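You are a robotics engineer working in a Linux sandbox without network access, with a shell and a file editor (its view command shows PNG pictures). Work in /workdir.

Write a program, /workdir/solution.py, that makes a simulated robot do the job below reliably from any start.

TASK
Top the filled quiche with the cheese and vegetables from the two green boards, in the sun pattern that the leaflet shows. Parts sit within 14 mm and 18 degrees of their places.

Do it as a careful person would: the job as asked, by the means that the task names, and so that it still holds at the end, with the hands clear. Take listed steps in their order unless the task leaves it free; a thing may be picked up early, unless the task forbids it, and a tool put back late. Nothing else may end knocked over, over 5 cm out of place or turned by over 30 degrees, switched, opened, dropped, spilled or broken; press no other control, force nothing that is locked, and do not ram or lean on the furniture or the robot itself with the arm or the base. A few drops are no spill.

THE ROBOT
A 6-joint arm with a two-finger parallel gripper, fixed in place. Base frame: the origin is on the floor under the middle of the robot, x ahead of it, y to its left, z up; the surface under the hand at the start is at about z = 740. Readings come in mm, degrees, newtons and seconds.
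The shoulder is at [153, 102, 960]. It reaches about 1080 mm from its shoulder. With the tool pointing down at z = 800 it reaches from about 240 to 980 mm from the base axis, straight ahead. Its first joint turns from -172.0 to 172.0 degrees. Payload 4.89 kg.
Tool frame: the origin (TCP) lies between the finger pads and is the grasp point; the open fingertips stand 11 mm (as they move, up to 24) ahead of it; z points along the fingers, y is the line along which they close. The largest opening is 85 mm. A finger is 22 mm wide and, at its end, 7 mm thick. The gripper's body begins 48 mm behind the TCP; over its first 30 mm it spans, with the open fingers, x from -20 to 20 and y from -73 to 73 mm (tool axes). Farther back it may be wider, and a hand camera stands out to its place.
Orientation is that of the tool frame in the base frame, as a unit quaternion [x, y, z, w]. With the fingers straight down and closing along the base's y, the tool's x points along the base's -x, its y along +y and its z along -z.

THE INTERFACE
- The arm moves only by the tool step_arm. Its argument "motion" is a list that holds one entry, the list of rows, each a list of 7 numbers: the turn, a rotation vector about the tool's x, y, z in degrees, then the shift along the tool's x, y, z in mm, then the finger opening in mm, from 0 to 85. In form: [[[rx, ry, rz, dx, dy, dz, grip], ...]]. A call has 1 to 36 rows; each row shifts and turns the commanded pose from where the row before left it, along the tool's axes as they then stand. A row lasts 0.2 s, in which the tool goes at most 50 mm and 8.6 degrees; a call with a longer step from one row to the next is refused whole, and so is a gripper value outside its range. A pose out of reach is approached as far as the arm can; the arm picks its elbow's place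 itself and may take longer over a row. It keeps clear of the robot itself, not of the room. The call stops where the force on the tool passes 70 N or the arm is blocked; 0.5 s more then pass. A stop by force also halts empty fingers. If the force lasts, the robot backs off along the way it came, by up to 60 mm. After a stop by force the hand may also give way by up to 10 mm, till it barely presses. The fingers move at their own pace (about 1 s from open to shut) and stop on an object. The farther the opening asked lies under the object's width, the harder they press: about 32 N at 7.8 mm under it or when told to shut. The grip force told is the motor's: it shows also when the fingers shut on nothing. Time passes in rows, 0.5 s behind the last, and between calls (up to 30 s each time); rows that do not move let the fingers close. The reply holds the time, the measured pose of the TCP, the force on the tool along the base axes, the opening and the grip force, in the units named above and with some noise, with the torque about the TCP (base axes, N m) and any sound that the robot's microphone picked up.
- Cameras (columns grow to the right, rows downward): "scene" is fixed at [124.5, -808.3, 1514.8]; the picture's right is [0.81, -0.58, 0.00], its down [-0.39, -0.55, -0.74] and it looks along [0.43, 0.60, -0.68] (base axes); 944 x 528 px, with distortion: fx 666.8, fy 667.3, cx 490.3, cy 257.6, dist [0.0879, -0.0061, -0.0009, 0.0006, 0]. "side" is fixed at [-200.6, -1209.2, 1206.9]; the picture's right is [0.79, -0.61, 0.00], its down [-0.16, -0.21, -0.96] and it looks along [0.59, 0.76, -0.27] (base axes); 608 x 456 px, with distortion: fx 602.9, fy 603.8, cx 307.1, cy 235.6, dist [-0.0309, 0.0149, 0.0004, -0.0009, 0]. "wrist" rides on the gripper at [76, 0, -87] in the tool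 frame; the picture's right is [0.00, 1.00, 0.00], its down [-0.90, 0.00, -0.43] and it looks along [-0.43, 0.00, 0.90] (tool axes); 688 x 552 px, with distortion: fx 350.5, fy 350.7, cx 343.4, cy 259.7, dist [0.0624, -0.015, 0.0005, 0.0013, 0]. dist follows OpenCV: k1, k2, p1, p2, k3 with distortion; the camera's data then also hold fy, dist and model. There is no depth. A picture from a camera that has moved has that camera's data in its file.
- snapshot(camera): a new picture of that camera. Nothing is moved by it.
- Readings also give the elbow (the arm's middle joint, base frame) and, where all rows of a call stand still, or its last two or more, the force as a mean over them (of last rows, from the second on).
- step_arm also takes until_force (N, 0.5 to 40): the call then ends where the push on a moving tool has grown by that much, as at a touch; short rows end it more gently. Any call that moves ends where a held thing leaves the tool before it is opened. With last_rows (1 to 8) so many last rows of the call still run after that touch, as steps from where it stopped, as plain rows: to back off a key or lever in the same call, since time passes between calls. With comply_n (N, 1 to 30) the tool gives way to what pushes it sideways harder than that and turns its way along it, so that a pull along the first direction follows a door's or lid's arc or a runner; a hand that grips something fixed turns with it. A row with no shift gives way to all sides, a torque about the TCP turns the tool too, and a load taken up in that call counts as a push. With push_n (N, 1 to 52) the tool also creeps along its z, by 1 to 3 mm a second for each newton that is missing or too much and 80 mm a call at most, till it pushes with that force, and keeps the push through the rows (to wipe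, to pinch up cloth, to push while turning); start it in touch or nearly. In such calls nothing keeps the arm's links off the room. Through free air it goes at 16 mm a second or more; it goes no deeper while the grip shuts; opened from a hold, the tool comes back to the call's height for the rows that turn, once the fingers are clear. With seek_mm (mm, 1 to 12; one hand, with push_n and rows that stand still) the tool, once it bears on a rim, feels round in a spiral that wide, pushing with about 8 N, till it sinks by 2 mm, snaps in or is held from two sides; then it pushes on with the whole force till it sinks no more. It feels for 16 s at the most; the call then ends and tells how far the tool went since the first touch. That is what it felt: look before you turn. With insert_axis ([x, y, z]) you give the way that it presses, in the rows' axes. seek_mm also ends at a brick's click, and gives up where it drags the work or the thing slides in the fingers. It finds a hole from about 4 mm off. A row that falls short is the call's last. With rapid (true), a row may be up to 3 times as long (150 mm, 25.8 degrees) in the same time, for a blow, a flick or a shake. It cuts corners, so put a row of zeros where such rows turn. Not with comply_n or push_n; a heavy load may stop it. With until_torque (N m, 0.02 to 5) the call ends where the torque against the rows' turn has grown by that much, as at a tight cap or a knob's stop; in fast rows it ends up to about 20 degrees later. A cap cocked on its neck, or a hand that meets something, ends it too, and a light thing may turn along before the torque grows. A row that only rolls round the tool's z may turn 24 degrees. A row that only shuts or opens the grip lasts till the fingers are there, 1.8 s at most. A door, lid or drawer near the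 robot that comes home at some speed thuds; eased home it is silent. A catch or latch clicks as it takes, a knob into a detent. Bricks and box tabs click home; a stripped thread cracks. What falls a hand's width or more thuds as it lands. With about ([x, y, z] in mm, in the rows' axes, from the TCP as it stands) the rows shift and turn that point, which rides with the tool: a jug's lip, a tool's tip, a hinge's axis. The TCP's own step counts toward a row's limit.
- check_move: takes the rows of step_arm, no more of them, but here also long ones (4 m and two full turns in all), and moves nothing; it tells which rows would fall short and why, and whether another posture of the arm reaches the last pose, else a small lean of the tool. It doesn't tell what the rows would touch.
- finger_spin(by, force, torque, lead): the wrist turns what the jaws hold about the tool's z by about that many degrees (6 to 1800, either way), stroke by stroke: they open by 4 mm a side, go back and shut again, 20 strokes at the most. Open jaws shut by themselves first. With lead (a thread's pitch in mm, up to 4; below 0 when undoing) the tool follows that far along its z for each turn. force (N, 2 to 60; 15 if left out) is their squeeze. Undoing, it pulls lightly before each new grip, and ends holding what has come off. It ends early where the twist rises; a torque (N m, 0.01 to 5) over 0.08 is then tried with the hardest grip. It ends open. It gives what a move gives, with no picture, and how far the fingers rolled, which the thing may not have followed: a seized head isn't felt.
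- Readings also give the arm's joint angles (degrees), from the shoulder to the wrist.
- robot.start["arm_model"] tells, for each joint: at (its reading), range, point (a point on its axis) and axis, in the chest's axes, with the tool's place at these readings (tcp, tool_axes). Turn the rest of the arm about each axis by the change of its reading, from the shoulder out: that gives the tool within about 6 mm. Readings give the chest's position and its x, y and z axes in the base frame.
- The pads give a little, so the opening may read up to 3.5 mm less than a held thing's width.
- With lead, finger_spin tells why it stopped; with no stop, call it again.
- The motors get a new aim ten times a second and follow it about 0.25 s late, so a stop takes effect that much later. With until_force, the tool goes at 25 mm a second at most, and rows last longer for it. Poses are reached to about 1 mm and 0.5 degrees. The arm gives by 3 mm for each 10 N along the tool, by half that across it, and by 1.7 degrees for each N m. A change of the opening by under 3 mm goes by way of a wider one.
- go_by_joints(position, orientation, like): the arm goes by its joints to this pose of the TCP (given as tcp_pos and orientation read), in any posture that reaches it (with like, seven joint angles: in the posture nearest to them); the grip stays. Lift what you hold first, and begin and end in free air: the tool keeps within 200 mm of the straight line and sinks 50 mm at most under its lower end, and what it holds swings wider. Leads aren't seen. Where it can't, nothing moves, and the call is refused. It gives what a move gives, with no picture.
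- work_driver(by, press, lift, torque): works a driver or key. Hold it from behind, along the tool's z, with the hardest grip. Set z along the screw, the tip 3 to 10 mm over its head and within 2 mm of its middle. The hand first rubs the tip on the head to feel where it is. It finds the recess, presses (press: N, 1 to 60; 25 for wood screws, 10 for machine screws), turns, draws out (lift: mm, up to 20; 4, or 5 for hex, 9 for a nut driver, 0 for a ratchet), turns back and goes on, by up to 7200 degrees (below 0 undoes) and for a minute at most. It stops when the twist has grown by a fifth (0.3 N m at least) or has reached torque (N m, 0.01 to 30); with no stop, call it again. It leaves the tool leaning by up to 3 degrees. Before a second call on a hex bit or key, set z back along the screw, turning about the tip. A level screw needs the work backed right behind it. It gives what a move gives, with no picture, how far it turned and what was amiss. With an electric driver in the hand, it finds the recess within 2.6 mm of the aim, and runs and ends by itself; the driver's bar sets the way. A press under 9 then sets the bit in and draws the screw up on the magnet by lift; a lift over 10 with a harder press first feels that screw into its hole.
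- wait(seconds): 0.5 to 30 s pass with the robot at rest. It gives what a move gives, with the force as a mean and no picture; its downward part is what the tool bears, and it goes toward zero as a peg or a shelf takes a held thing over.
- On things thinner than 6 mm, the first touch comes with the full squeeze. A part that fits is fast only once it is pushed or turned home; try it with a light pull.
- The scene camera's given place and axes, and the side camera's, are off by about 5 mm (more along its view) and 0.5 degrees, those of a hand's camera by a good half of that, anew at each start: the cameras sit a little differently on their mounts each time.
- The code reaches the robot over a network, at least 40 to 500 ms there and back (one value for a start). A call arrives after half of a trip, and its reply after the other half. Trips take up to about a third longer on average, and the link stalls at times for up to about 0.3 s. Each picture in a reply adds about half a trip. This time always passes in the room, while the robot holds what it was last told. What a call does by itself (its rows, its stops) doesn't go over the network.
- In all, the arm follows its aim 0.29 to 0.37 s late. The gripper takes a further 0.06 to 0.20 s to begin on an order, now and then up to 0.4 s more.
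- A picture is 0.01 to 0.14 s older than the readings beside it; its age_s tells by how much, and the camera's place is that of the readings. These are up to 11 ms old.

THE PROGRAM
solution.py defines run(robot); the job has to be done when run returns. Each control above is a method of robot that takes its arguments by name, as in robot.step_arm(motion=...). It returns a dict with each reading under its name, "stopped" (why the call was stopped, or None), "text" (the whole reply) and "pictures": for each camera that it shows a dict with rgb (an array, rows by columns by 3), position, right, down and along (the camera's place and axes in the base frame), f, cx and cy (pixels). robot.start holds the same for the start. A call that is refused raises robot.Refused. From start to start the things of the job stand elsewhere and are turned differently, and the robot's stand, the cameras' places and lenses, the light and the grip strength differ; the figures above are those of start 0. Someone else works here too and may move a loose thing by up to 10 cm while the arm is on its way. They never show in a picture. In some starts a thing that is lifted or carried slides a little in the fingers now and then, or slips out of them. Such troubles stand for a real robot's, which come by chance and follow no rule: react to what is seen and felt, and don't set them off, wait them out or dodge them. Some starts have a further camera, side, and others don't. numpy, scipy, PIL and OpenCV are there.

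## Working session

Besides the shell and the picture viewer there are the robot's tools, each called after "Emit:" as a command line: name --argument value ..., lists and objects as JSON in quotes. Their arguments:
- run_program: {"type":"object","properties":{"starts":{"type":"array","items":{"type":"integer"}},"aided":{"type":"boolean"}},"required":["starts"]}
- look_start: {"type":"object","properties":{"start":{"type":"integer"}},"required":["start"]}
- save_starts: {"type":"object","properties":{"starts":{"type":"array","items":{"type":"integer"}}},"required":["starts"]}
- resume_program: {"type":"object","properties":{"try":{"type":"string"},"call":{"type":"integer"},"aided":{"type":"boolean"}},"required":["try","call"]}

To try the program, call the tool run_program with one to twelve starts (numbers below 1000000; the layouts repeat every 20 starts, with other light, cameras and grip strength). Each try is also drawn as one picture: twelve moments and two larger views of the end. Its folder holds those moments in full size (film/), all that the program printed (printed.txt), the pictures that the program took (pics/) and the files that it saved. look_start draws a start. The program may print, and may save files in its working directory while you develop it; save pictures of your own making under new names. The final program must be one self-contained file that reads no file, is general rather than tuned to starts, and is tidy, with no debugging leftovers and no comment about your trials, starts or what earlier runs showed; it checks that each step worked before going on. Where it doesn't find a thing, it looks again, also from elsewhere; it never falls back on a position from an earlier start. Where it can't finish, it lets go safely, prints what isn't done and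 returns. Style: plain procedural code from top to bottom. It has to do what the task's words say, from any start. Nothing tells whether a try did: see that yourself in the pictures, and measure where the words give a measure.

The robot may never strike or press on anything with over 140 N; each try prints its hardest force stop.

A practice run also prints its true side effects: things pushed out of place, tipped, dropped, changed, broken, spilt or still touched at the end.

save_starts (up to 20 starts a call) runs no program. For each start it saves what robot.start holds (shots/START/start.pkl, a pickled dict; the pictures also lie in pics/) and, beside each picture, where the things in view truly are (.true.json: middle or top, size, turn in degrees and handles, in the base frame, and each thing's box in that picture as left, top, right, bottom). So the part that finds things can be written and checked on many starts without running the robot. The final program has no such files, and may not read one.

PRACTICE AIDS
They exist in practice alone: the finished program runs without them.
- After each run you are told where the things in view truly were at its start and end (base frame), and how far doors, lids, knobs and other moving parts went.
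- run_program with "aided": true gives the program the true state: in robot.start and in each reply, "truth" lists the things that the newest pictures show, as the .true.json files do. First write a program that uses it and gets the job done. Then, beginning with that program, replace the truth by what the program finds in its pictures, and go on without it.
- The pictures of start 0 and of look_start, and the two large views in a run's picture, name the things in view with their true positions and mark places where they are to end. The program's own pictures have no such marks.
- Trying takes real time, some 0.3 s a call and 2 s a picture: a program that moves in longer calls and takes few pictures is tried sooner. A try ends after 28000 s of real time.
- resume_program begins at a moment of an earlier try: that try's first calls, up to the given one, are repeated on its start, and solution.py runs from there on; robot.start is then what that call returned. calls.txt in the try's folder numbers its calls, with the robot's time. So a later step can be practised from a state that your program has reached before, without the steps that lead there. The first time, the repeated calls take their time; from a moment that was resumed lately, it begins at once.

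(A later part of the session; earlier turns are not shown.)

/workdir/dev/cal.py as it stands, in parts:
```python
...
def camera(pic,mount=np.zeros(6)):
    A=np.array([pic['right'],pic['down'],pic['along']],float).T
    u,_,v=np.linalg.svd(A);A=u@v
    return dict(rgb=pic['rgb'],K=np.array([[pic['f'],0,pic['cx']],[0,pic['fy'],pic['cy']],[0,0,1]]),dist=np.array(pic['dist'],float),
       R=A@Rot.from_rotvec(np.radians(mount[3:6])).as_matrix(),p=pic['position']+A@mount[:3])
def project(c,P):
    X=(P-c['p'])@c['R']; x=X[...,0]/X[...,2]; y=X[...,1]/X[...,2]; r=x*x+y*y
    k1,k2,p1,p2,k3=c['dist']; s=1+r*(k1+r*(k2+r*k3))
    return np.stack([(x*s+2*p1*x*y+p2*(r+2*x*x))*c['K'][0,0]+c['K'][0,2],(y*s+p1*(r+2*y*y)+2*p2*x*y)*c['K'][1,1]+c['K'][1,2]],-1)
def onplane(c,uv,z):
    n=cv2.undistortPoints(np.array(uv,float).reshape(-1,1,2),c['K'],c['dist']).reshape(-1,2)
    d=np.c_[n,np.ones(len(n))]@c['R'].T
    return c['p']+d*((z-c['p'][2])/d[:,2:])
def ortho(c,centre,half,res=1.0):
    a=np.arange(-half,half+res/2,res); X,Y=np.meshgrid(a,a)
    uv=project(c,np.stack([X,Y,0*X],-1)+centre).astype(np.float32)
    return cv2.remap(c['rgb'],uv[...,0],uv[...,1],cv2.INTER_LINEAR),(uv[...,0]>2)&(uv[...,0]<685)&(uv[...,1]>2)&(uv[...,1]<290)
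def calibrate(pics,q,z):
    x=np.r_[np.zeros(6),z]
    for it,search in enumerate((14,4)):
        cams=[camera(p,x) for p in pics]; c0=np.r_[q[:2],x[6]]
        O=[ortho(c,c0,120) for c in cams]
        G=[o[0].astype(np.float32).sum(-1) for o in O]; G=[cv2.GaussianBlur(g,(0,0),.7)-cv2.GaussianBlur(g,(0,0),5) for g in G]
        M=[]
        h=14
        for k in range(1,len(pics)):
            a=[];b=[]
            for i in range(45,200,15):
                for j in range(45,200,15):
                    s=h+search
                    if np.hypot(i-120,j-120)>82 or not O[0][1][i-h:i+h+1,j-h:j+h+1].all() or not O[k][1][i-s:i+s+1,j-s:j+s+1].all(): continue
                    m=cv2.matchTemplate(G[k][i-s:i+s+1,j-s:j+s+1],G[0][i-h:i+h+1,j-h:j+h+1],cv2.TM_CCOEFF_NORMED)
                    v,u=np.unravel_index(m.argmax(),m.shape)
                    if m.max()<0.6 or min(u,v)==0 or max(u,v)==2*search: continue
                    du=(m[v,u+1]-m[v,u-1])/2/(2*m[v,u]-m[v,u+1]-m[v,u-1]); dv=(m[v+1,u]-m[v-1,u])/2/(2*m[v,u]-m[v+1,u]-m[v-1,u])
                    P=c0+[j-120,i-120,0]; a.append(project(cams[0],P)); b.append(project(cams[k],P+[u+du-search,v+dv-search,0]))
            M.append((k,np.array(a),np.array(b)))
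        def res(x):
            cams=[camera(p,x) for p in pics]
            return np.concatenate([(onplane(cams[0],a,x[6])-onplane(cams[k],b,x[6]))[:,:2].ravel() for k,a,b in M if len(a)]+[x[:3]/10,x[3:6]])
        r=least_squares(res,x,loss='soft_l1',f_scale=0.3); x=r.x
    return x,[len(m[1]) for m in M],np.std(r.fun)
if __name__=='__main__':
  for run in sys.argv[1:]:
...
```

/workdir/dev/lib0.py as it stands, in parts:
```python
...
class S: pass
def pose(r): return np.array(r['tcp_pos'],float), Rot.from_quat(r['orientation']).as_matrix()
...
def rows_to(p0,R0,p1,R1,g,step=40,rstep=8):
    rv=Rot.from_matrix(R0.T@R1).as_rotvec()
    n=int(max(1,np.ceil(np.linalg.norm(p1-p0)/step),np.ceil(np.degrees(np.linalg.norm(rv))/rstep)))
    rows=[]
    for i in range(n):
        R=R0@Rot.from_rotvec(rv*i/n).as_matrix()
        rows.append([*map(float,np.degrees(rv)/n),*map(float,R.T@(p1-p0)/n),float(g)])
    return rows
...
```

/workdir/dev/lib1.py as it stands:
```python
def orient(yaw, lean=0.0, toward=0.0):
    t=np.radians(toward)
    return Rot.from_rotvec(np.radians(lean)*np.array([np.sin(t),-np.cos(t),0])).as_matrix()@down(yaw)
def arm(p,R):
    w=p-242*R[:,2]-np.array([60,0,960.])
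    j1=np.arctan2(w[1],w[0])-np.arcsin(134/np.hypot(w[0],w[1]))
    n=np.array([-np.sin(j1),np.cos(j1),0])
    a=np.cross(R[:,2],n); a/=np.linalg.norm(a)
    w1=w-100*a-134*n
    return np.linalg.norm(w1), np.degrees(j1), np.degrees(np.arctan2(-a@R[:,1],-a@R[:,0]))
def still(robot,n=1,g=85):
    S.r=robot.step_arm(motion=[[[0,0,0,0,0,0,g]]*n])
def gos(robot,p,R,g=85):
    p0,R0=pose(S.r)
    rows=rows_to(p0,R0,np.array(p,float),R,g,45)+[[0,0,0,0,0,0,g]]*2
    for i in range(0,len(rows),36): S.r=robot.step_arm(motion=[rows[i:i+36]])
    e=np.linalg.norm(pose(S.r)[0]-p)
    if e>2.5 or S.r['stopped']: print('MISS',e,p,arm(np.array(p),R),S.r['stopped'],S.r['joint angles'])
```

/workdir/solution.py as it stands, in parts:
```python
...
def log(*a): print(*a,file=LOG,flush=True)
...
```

View /workdir/v/a.png

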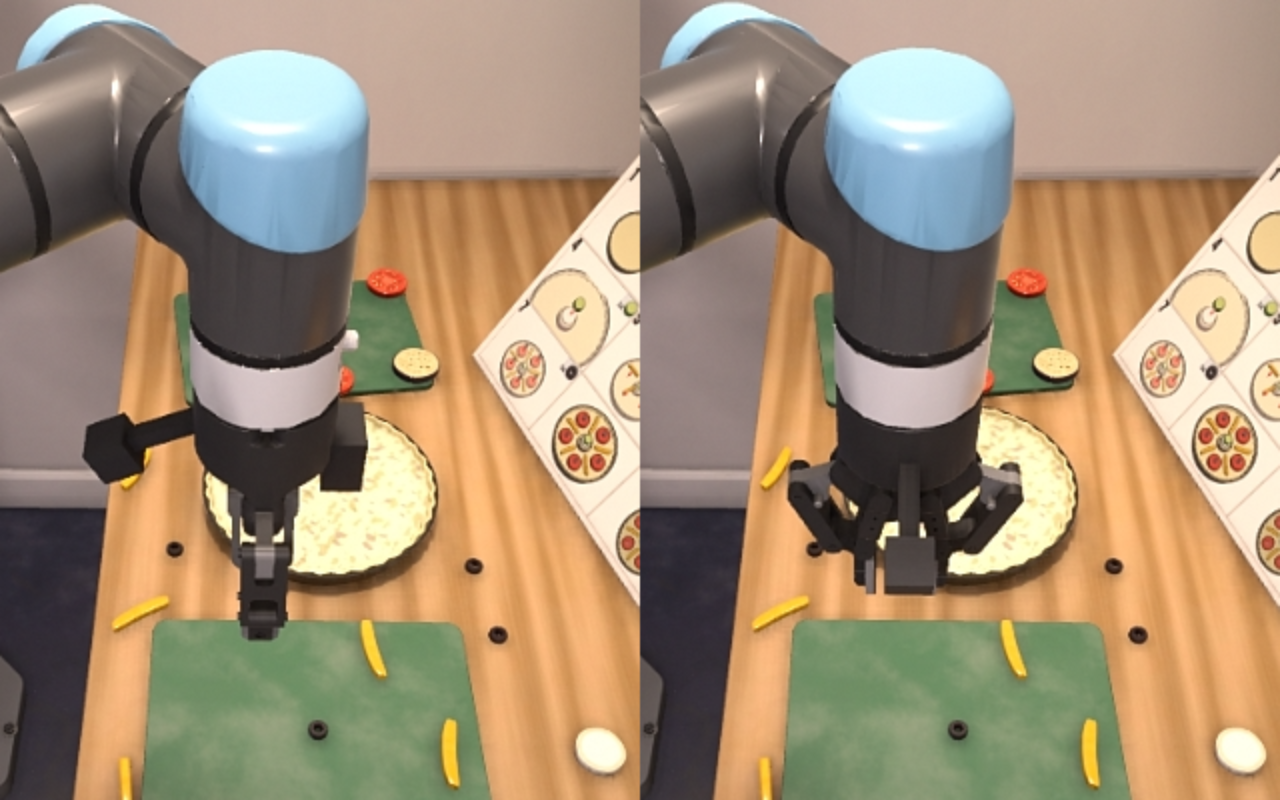

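```bash
cd /workdir; python3 - <<'EOF'
import sys; sys.path.insert(0,'dev')
import cal
from cal import *
np.set_printoptions(suppress=True,linewidth=160)
src=open('dev/cal.py').read().replace("return x,[len(m[1]) for m in M],np.std(r.fun)","return x,M,r.fun").split("if __name__")[0]
exec(src)
q=np.array([676,-100,754.])
pics=[pickle.load(open(f'runs/005_start1/cal{k}_2.pkl','rb'))['pic'] for k in range(6)]
x,M,f=calibrate(pics,q,762)
cams=[camera(p,x) for p in pics]
for k,a,b in M:
    d=(onplane(cams[0],a,x[6])-onplane(cams[k],b,x[6]))[:,:2]; print(k,d.mean(0).round(2),d.std(0).round(2))
def cam2(p,x):
    c=camera(p,x); c['K'][0,0]*=1+x[7]/100; c['K'][1,1]*=1+x[7]/100; c['K'][0,2]+=x[8]; c['K'][1,2]+=x[9]; c['dist'][0]+=x[10]/100; return c
def pl(c,uv,x):
    P=onplane(c,uv,x[6]); z=x[6]+x[11]*(1-((P[:,:2]-q[:2])**2).sum(1)/1e4); return c['p']+(P-c['p'])*((z-c['p'][2])/(P[:,2]-c['p'][2]))[:,None]
for free in ([],[7],[7,8,9],[7,8,9,10],[11],[7,8,9,10,11]):
    idx=list(range(7))+free
    def res(y):
        z=np.zeros(12); z[idx]=y; cams=[cam2(p,z) for p in pics]
        return np.concatenate([(pl(cams[0],a,z)-pl(cams[k],b,z))[:,:2].ravel() for k,a,b in M])
    r=least_squares(res,np.r_[x,np.zeros(len(free))],loss='soft_l1',f_scale=.3); print(free,r.x.round(2),r.fun.std().round(3))
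EOF
```

```text
1 [-0.17  0.03] [0.53 0.33]
2 [-0.01  0.05] [0.7  0.49]
3 [ 0.04 -0.08] [0.26 0.42]
4 [ 0.27 -0.07] [0.42 0.36]
5 [ 0.2  -0.15] [0.54 0.31]
[] [ -1.21   2.05   6.68   0.06   0.01  -0.   762.16] 0.468
[7] [ -1.29   2.4    6.09   0.21   0.04  -0.03 762.12   0.71] 0.463
[7, 8, 9] [ -1.35   0.81   6.     0.81  -0.08  -0.09 762.55  -1.07  -0.86  -8.48] 0.413
[7, 8, 9, 10] [ -1.22   0.36   7.34  -0.44  -0.13  -0.02 762.61  -2.14  -0.81  -1.98  -3.85] 0.404
[11] [ -1.17   2.04   7.02   0.08  -0.01   0.02 761.43   1.1 ] 0.464
[7, 8, 9, 10, 11] [ -1.21   0.4    7.44  -0.43  -0.13  -0.02 762.24  -2.06  -0.8   -1.88  -3.84   0.55] 0.403
```

```bash
cd /workdir; cat > dev/cal2.py <<'EOF'
import sys; sys.path.insert(0,'dev')
from cal import *
np.set_printoptions(suppress=True,linewidth=160)
def rays(c,uv):
    n=cv2.undistortPoints(np.array(uv,float).reshape(-1,1,2),c['K'],c['dist']).reshape(-1,2)
    d=np.c_[n,np.ones(len(n))]@c['R'].T
    return d/np.linalg.norm(d,axis=1)[:,None]
def calibrate2(pics,q,z,free=[]):
    x=np.zeros(10)
    def cam2(p,x):
        c=camera(p,x); c['K'][0,0]*=1+x[6]/100; c['K'][1,1]*=1+x[6]/100; c['K'][0,2]+=x[7]; c['K'][1,2]+=x[8]; c['dist'][0]+=x[9]/100; return c
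    idx=list(range(6))+free
    for it,search in enumerate((14,4)):
        cams=[cam2(p,x) for p in pics]; c0=np.r_[q[:2],z]
        O=[ortho(c,c0,120) for c in cams]
        G=[o[0].astype(np.float32).sum(-1) for o in O]; G=[cv2.GaussianBlur(g,(0,0),.7)-cv2.GaussianBlur(g,(0,0),4) for g in G]
        h=10; UV=[]
        for i in range(35,210,12):
            for j in range(35,210,12):
                s=h+search
                if np.hypot(i-120,j-120)>88 or not O[0][1][i-h:i+h+1,j-h:j+h+1].all(): continue
                P=c0+[j-120,i-120,0]; row=np.full((len(pics),2),np.nan); row[0]=project(cams[0],P)
                for k in range(1,len(pics)):
                    if not O[k][1][i-h:i+h+1,j-h:j+h+1].all() or min(i,j)<s: continue
                    m=cv2.matchTemplate(G[k][i-s:i+s+1,j-s:j+s+1],G[0][i-h:i+h+1,j-h:j+h+1],cv2.TM_CCOEFF_NORMED)
                    v,u=np.unravel_index(m.argmax(),m.shape)
                    if m.max()<0.7 or min(u,v)==0 or max(u,v)==2*search: continue
                    du=(m[v,u+1]-m[v,u-1])/2/(2*m[v,u]-m[v,u+1]-m[v,u-1]); dv=(m[v+1,u]-m[v-1,u])/2/(2*m[v,u]-m[v+1,u]-m[v-1,u])
                    row[k]=project(cams[k],P+[u+du-search,v+dv-search,0])
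                if np.isfinite(row[:,0]).sum()>=3: UV.append(row)
        UV=np.array(UV); W=np.isfinite(UV[...,0]); UV=np.nan_to_num(UV,nan=200)
        def tri(y):
            x=np.zeros(10); x[idx]=y
            cams=[cam2(p,x) for p in pics]
            D=np.stack([rays(c,UV[:,k]) for k,c in enumerate(cams)],1); o=np.array([c['p'] for c in cams])
            A=(np.eye(3)-D[...,:,None]*D[...,None,:])*W[...,None,None]
            P=np.linalg.solve(A.sum(1),np.einsum('nkij,kj->ni',A,o)[...,None])[...,0]
            return P,np.einsum('nkij,nkj->nki',A,P[:,None]-o)[W].ravel()
        r=least_squares(lambda y:np.r_[tri(y)[1],y[:3]/20,y[3:6]/2],x[idx],loss='soft_l1',f_scale=0.15); x[idx]=r.x
        P=tri(r.x)[0]; z=np.median(P[:,2])
    return x,P,np.std(r.fun)
if __name__=='__main__':
    q=np.array([676,-100,754.])
    for ks in ([0,1,2,3,4,5],[0,1,2,3],[0,1,2,4],[0,3,4,5]):
      pics=[pickle.load(open(f'runs/005_start1/cal{k}_2.pkl','rb'))['pic'] for k in ks]
      for free in ([],[6],[6,7,8,9]):
        x,P,e=calibrate2(pics,q,762,free); print(ks,x.round(2),len(P),np.percentile(P[:,2],[5,25,50,75,95]).round(1),e.round(3))
    for run in ['004_start9','004_start1','004_start18']:
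      T=pickle.load(open(f'runs/{run}/T.pkl','rb')); q=np.array(T[0]['centre'])
      pics=[pickle.load(open(f'runs/{run}/cal{k}.pkl','rb'))['pic'] for k in range(4)]
      x,P,e=calibrate2(pics,q,762); print(run,x.round(2),len(P),np.percentile(P[:,2],[5,25,50,75,95]).round(1),e.round(3))
EOF
python3 dev/cal2.py
```

```text
[0, 1, 2, 3, 4, 5] [-0.74  1.61  6.65 -0.04 -0.2   0.26  0.    0.    0.    0.  ] 161 [761.2 761.5 761.8 763.  764.3] 0.236
[0, 1, 2, 3, 4, 5] [-0.72  2.02  5.39  0.12 -0.21  0.29  1.09  0.    0.    0.  ] 161 [761.1 761.4 761.9 762.9 764.2] 0.233
[0, 1, 2, 3, 4, 5] [-0.98  0.23  7.05 -1.04 -0.32  0.09 -1.85 -1.44  1.8  -4.53] 161 [761.4 762.  762.4 763.  764.2] 0.215
[0, 1, 2, 3] [-1.    1.31  9.07  0.04 -0.15  0.28  0.    0.    0.    0.  ] 139 [760.5 761.1 761.4 762.9 764.2] 0.223
[0, 1, 2, 3] [-1.13  2.33  6.54  0.49 -0.11  0.29  2.81  0.    0.    0.  ] 139 [760.4 760.8 761.3 762.6 763.7] 0.205
[0, 1, 2, 3] [-0.69  0.62  6.97 -1.38 -0.22  0.52 -1.18  0.54  4.94 -5.83] 144 [761.2 761.8 762.1 762.9 764.1] 0.191
[0, 1, 2, 4] [-0.67  4.35 12.61  0.96 -0.24  0.3   0.    0.    0.    0.  ] 138 [757.  758.2 759.  760.2 761.8] 0.187
[0, 1, 2, 4] [-0.73  4.33 13.39  0.95 -0.23  0.29 -0.39  0.    0.    0.  ] 138 [756.8 758.1 758.7 760.  761.7] 0.189
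[0, 1, 2, 4] [-0.64  0.74 10.21 -0.64 -0.19  0.35 -3.29  0.48 -0.36 -4.43] 143 [759.  760.4 761.4 762.5 764.1] 0.159
[0, 3, 4, 5] [ 0.07  1.84  5.1  -0.08 -0.55  0.83  0.    0.    0.    0.  ] 150 [761.3 761.7 762.3 762.9 764.1] 0.178
[0, 3, 4, 5] [ 0.14  1.49  5.71 -0.23 -0.57  0.84 -0.72  0.    0.    0.  ] 150 [761.3 761.8 762.4 762.9 764.1] 0.177
[0, 3, 4, 5] [-1.06  1.52  5.97 -0.76 -0.77  0.12 -0.85 -4.55  3.27 -1.56] 150 [761.5 761.8 762.1 762.9 764.2] 0.163
004_start9 [-2.49  1.12  8.75  0.29  0.03  0.26  0.    0.    0.    0.  ] 140 [760.9 761.3 761.6 762.8 763.6] 0.204
004_start1 [-0.88  1.93  9.54  0.25 -0.24  0.45  0.    0.    0.    0.  ] 129 [760.3 760.8 761.1 762.4 764.1] 0.216
004_start18 [ 2.12  1.69  3.01  0.51 -0.11  0.66  0.    0.    0.    0.  ] 143 [761.1 761.6 761.9 763.4 764.4] 0.207
```

```bash
cd /workdir; python3 - <<'EOF'
import sys; sys.path.insert(0,'dev')
from cal2 import *
for run in ['004_start9','004_start1','004_start18']:
    pic=pickle.load(open(f'runs/{run}/sv1.pkl','rb'))['pic']; im=pic['rgb'].astype(float)
    g=im[...,0]-im[...,2]; pts=[]
    for u in range(5,684,6):
        col=g[:200,u-2:u+3].mean(1); i=np.argmax(col>25)
        if i>5:
            a=col[i-4];b=col[i+3];seg=np.clip((col[i-4:i+4]-a)/(b-a),0,1); pts.append((u,i+3.5-seg.sum()))
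    pts=np.array(pts)
    out=[]
    for dk in (-0.06,-0.04,-0.02,0,0.02):
        c=camera(pic); c['dist'][0]+=dk
        P=onplane(c,pts,740); co=np.polyfit(P[:,1],P[:,0],2); out.append(round(co[0]*300**2,2))
    print(run,len(pts),pts[:,1].min().round(),out)
ims=[pickle.load(open(f'runs/005_start1/cal{k}_2.pkl','rb'))['pic']['rgb'] for k in (1,4)]
a=np.vstack([i[290:440,140:560,::-1] for i in ims]); a=(255*(a/255.)**0.55).astype(np.uint8)
cv2.imwrite('v/a.png',cv2.resize(a,None,fx=3,fy=3,interpolation=cv2.INTER_CUBIC))
EOF
```

```text
004_start9 114 50.0 [np.float64(-7.62), np.float64(-4.78), np.float64(-2.23), np.float64(0.12), np.float64(2.28)]
004_start1 114 48.0 [np.float64(-7.77), np.float64(-4.9), np.float64(-2.31), np.float64(0.06), np.float64(2.25)]
004_start18 114 55.0 [np.float64(-7.43), np.float64(-4.66), np.float64(-2.15), np.float64(0.15), np.float64(2.28)]
```

View /workdir/v/a.png

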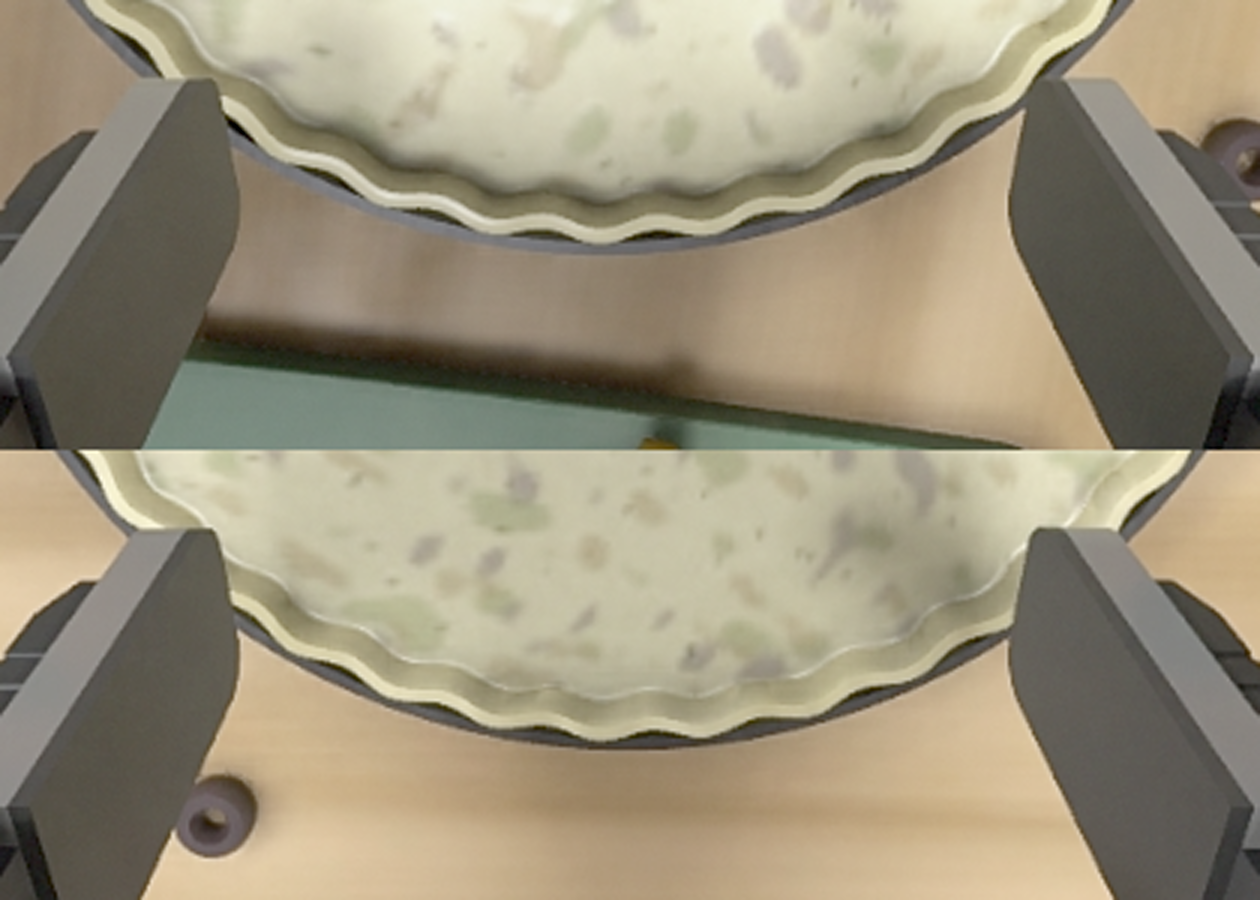

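```bash
cd /workdir
cat dev/lib0.py dev/lib1.py > solution.py; cat >> solution.py <<'EOF'
def goc(robot,p,R,g=85,n=0):
    p=np.array(p,float)
    rows=rows_to(S.p,S.R,p,R,g,45)+[[0,0,0,0,0,0,g]]*n
    for i in range(0,len(rows),36): S.r=robot.step_arm(motion=[rows[i:i+36]])
    S.p,S.R=p,R
def snap(robot,name,cam='wrist'):
    r=robot.snapshot(camera=cam)
    pickle.dump(dict(pic=dict(r['pictures'][cam]),tcp=S.r['tcp_pos'],q=S.r['orientation'],opening=S.r['opening'],truth=r.get('truth')),open(name+'.pkl','wb'))
def run(robot):
    S.r=robot.start; S.p,S.R=pose(S.r)
    T=robot.start['truth']
    pickle.dump(T,open('T.pkl','wb')); pickle.dump(dict(robot.start),open('start.pkl','wb'))
    q=np.array([t['centre'] for t in T if 'quiche' in t['name']][0])
    k=0
    for dx,dy,lean in [(-130,380,0),(-130,0,0),(-130,-380,0),(60,-380,8),(60,0,8),(60,380,8)]:
        goc(robot,[q[0]+dx,q[1]+dy,1050],orient(0,lean)); r=snap(robot,'sv%d'%k);k+=1
    goc(robot,q+[50,0,190],orient(0)); snap(robot,'quiche')
    goc(robot,q+[-20,0,50],orient(0)); snap(robot,'fingers')
    goc(robot,q+[-20,0,110],orient(0))
    for i,t in enumerate(sorted(T,key=lambda t:-t['centre'][1])):
        if 'quiche' in t['name']: continue
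        c=np.array(t['centre']); az=np.degrees(np.arctan2(c[1],c[0]-60))
        for j,opts in enumerate([[(40,80,85),(10,75,110),(0,70,140)],[(40,-80,85),(10,-75,110),(0,-70,140)],[(0,0,70),(0,0,110)]]):
            done=False
            for lean in (0,10,20,30,38):
                for o in opts[:1+lean//10]:
                    R=orient(az,lean,az); p=c-R@np.array(o)
                    if arm(p,R)[0]<810 and not done:
                        goc(robot,p,R); snap(robot,'p%02d_%d'%(i,j)); done=True
EOF
cat > dev/fing.py <<'EOF'
import sys; sys.path.insert(0,'dev')
from cal2 import *
from scipy import ndimage as ni
def fingercal(d):
    pic=d['pic']; p=np.array(d['tcp']); R=Rot.from_quat(d['q']).as_matrix()
    g=np.log(pic['rgb'].astype(np.float32).mean(-1)+10)
    g=pic['rgb'].astype(np.float32).mean(-1)
    P=[];N=[]
    for s in (-1,1):
        for t in np.linspace(2.5,5,4): P.append((11,s*(42.5+t),10.8)); N.append((1,0,1))
        for t in np.linspace(-5,7,6): P.append((t,s*42.5,10.8)); N.append((0,-s,0))
        for t in np.linspace(5,16,6): P.append((-11,s*42.5,10.8-t)); N.append((0,-s,0))
    P=np.array(P)@R.T+p; N=np.array(N)@R.T
    x=np.zeros(6)
    for reach in (30,12,6):
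        c=camera(pic,x); uv=project(c,P); n=project(c,P+0.1*N)-uv; n/=np.linalg.norm(n,axis=1)[:,None]
        t=np.arange(-reach,reach+.1,.25); S_=uv[:,None]+t[:,None]*n[:,None]
        prof=ni.map_coordinates(g,[S_[...,1],S_[...,0]],order=1); e=ni.gaussian_filter1d(prof,4,axis=1,order=1)
        E=uv+t[e.argmax(1)][:,None]*n
        tang=np.array([(0,1,0)]*4+[(1,0,0)]*6+[(0,0,1)]*6)[list(range(16))*2]@R.T
        tv=project(c,P+.1*tang)-uv; nn=tv[:,::-1]*[1,-1]; nn/=np.linalg.norm(nn,axis=1)[:,None]
        r=least_squares(lambda y:((project(camera(pic,np.r_[y,0,0,0]),P)-E)*nn).sum(1),x[:3],loss='soft_l1',f_scale=1); x[:3]=r.x
    return x,r.fun
if __name__=='__main__':
    for f in sys.argv[1:]:
        d=pickle.load(open(f,'rb')); x,e=fingercal(d); R=Rot.from_quat(d['q']).as_matrix(); print(f,x[:3].round(2),e.std().round(2),e[::3].round(1),(R.T@(d['pic']['position']-d['tcp'])).round(1),d['opening'])
EOF
python3 dev/fing.py runs/005_start1/cal[0-5]_2.pkl runs/004_start{9,18}/cal{0,3}.pkl
```

```text
runs/005_start1/cal0_2.pkl [-1.67 -0.28  5.38] 1.68 [ 1.4  1.4  1.   0.7 -2.3 -2.3  0.7 -0.8 -0.6  3.1  0.2] [ 75.7   0.5 -86.4] 85.1
runs/005_start1/cal1_2.pkl [-2.14  3.18  4.61] 2.37 [-0.5 -5.7  5.3 -3.5  0.4  5.5 -1.2  1.2 -1.7 -1.  -1. ] [ 76.5   0.9 -85.8] 85.1
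runs/005_start1/cal2_2.pkl [-1.16  0.24  6.18] 2.06 [ 3.6 -4.8  0.7  1.4 -1.3 -1.3  1.7  1.4 -2.4 -0.   0.3] [ 75.3  -0.2 -86.5] 85.1
runs/005_start1/cal3_2.pkl [-1.74  0.01  4.81] 1.64 [ 0.9  1.1  0.4  0.4 -2.7  1.3  0.4 -0.5 -0.8  3.3  2.6] [ 76.1   0.5 -85.9] 85.1
runs/005_start1/cal4_2.pkl [-1.76  1.5   5.36] 1.92 [ 1.4 -3.  -0.2 -0.6  0.1 -0.8  2.9 -0.2  0.1  0.5  0.3] [ 75.9   0.4 -86.2] 85.1
runs/005_start1/cal5_2.pkl [-0.63  2.23  5.67] 1.56 [ 2.9 -2.3  0.  -0.5  0.1  0.1 -1.  -3.2  0.   0.1  0.1] [ 76.5  -0.5 -86.2] 85.1
runs/004_start9/cal0.pkl [-3.28 -0.08  4.78] 1.8 [ 2.6  2.3  0.8  0.6 -1.7 -1.7  0.6 -0.9 -1.2  3.4  3.4] [ 76.9   0.7 -86.1] 85.1
runs/004_start9/cal3.pkl [-3.28 -0.58  4.54] 1.72 [ 1.8  2.   0.9  0.9 -2.1 -2.1  0.3 -0.5 -0.5  3.8  0.9] [ 76.7   0.9 -86.2] 85.1
runs/004_start18/cal0.pkl [ 3.1  -1.08 -0.25] 1.61 [ 1.3  1.   0.8  1.  -2.9 -2.6  1.  -0.9 -0.9  2.1  2.3] [ 75.8  -0.7 -86.1] 85.3
runs/004_start18/cal3.pkl [ 3.23 -1.38 -0.62] 1.78 [ 0.7  1.   0.5  0.9 -3.2 -2.9  0.5 -0.5 -0.5  3.4  3.4] [ 75.9  -0.7 -86.2] 85.3
```

```bash
cd /workdir; python3 - <<'EOF'
import sys,glob; sys.path.insert(0,'dev')
from cal2 import *
for run in ['005_start1','004_start1','004_start9','004_start18']:
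    A=[];b=[];rr=[]
    for f in sorted(glob.glob(f'runs/{run}/*.pkl')):
        d=pickle.load(open(f,'rb'))
        if 'pic' not in d or d['pic']['f']>400: continue
        R=Rot.from_quat(d['q']).as_matrix(); A.append(np.c_[R,np.eye(3)]); b.append(d['pic']['position']-d['tcp']); rr.append(Rot.from_matrix(R.T@camera(d['pic'])['R']))
    A=np.vstack(A);b=np.hstack(b); x=np.linalg.lstsq(A,b,rcond=None)[0]; rr=Rot.concatenate(rr)
    print(run,x.round(2),(A@x-b).std().round(2),np.degrees((rr*rr.mean().inv()).as_rotvec()).std(0).round(2),rr.mean().as_matrix().round(3).tolist())
EOF
```

```text
005_start1 [ 76.35   0.05 -86.63   0.49   0.55  -0.51] 0.17 [0.05 0.06 0.05] [[-0.0, -0.903, -0.43], [1.0, -0.0, -0.0], [0.0, -0.43, 0.903]]
004_start1 [ 76.27   0.01 -86.7    0.48   0.66  -0.49] 0.17 [0.04 0.05 0.05] [[-0.0, -0.903, -0.43], [1.0, -0.0, -0.001], [0.001, -0.43, 0.903]]
004_start9 [ 76.3    0.02 -86.94  -0.36   0.82  -0.85] 0.17 [0.05 0.05 0.05] [[-0.001, -0.902, -0.432], [1.0, -0.001, -0.0], [-0.0, -0.432, 0.902]]
004_start18 [ 76.36  -0.1  -86.38   0.26  -0.67  -0.17] 0.18 [0.05 0.06 0.04] [[-0.002, -0.902, -0.431], [1.0, -0.001, -0.002], [0.001, -0.431, 0.902]]
```

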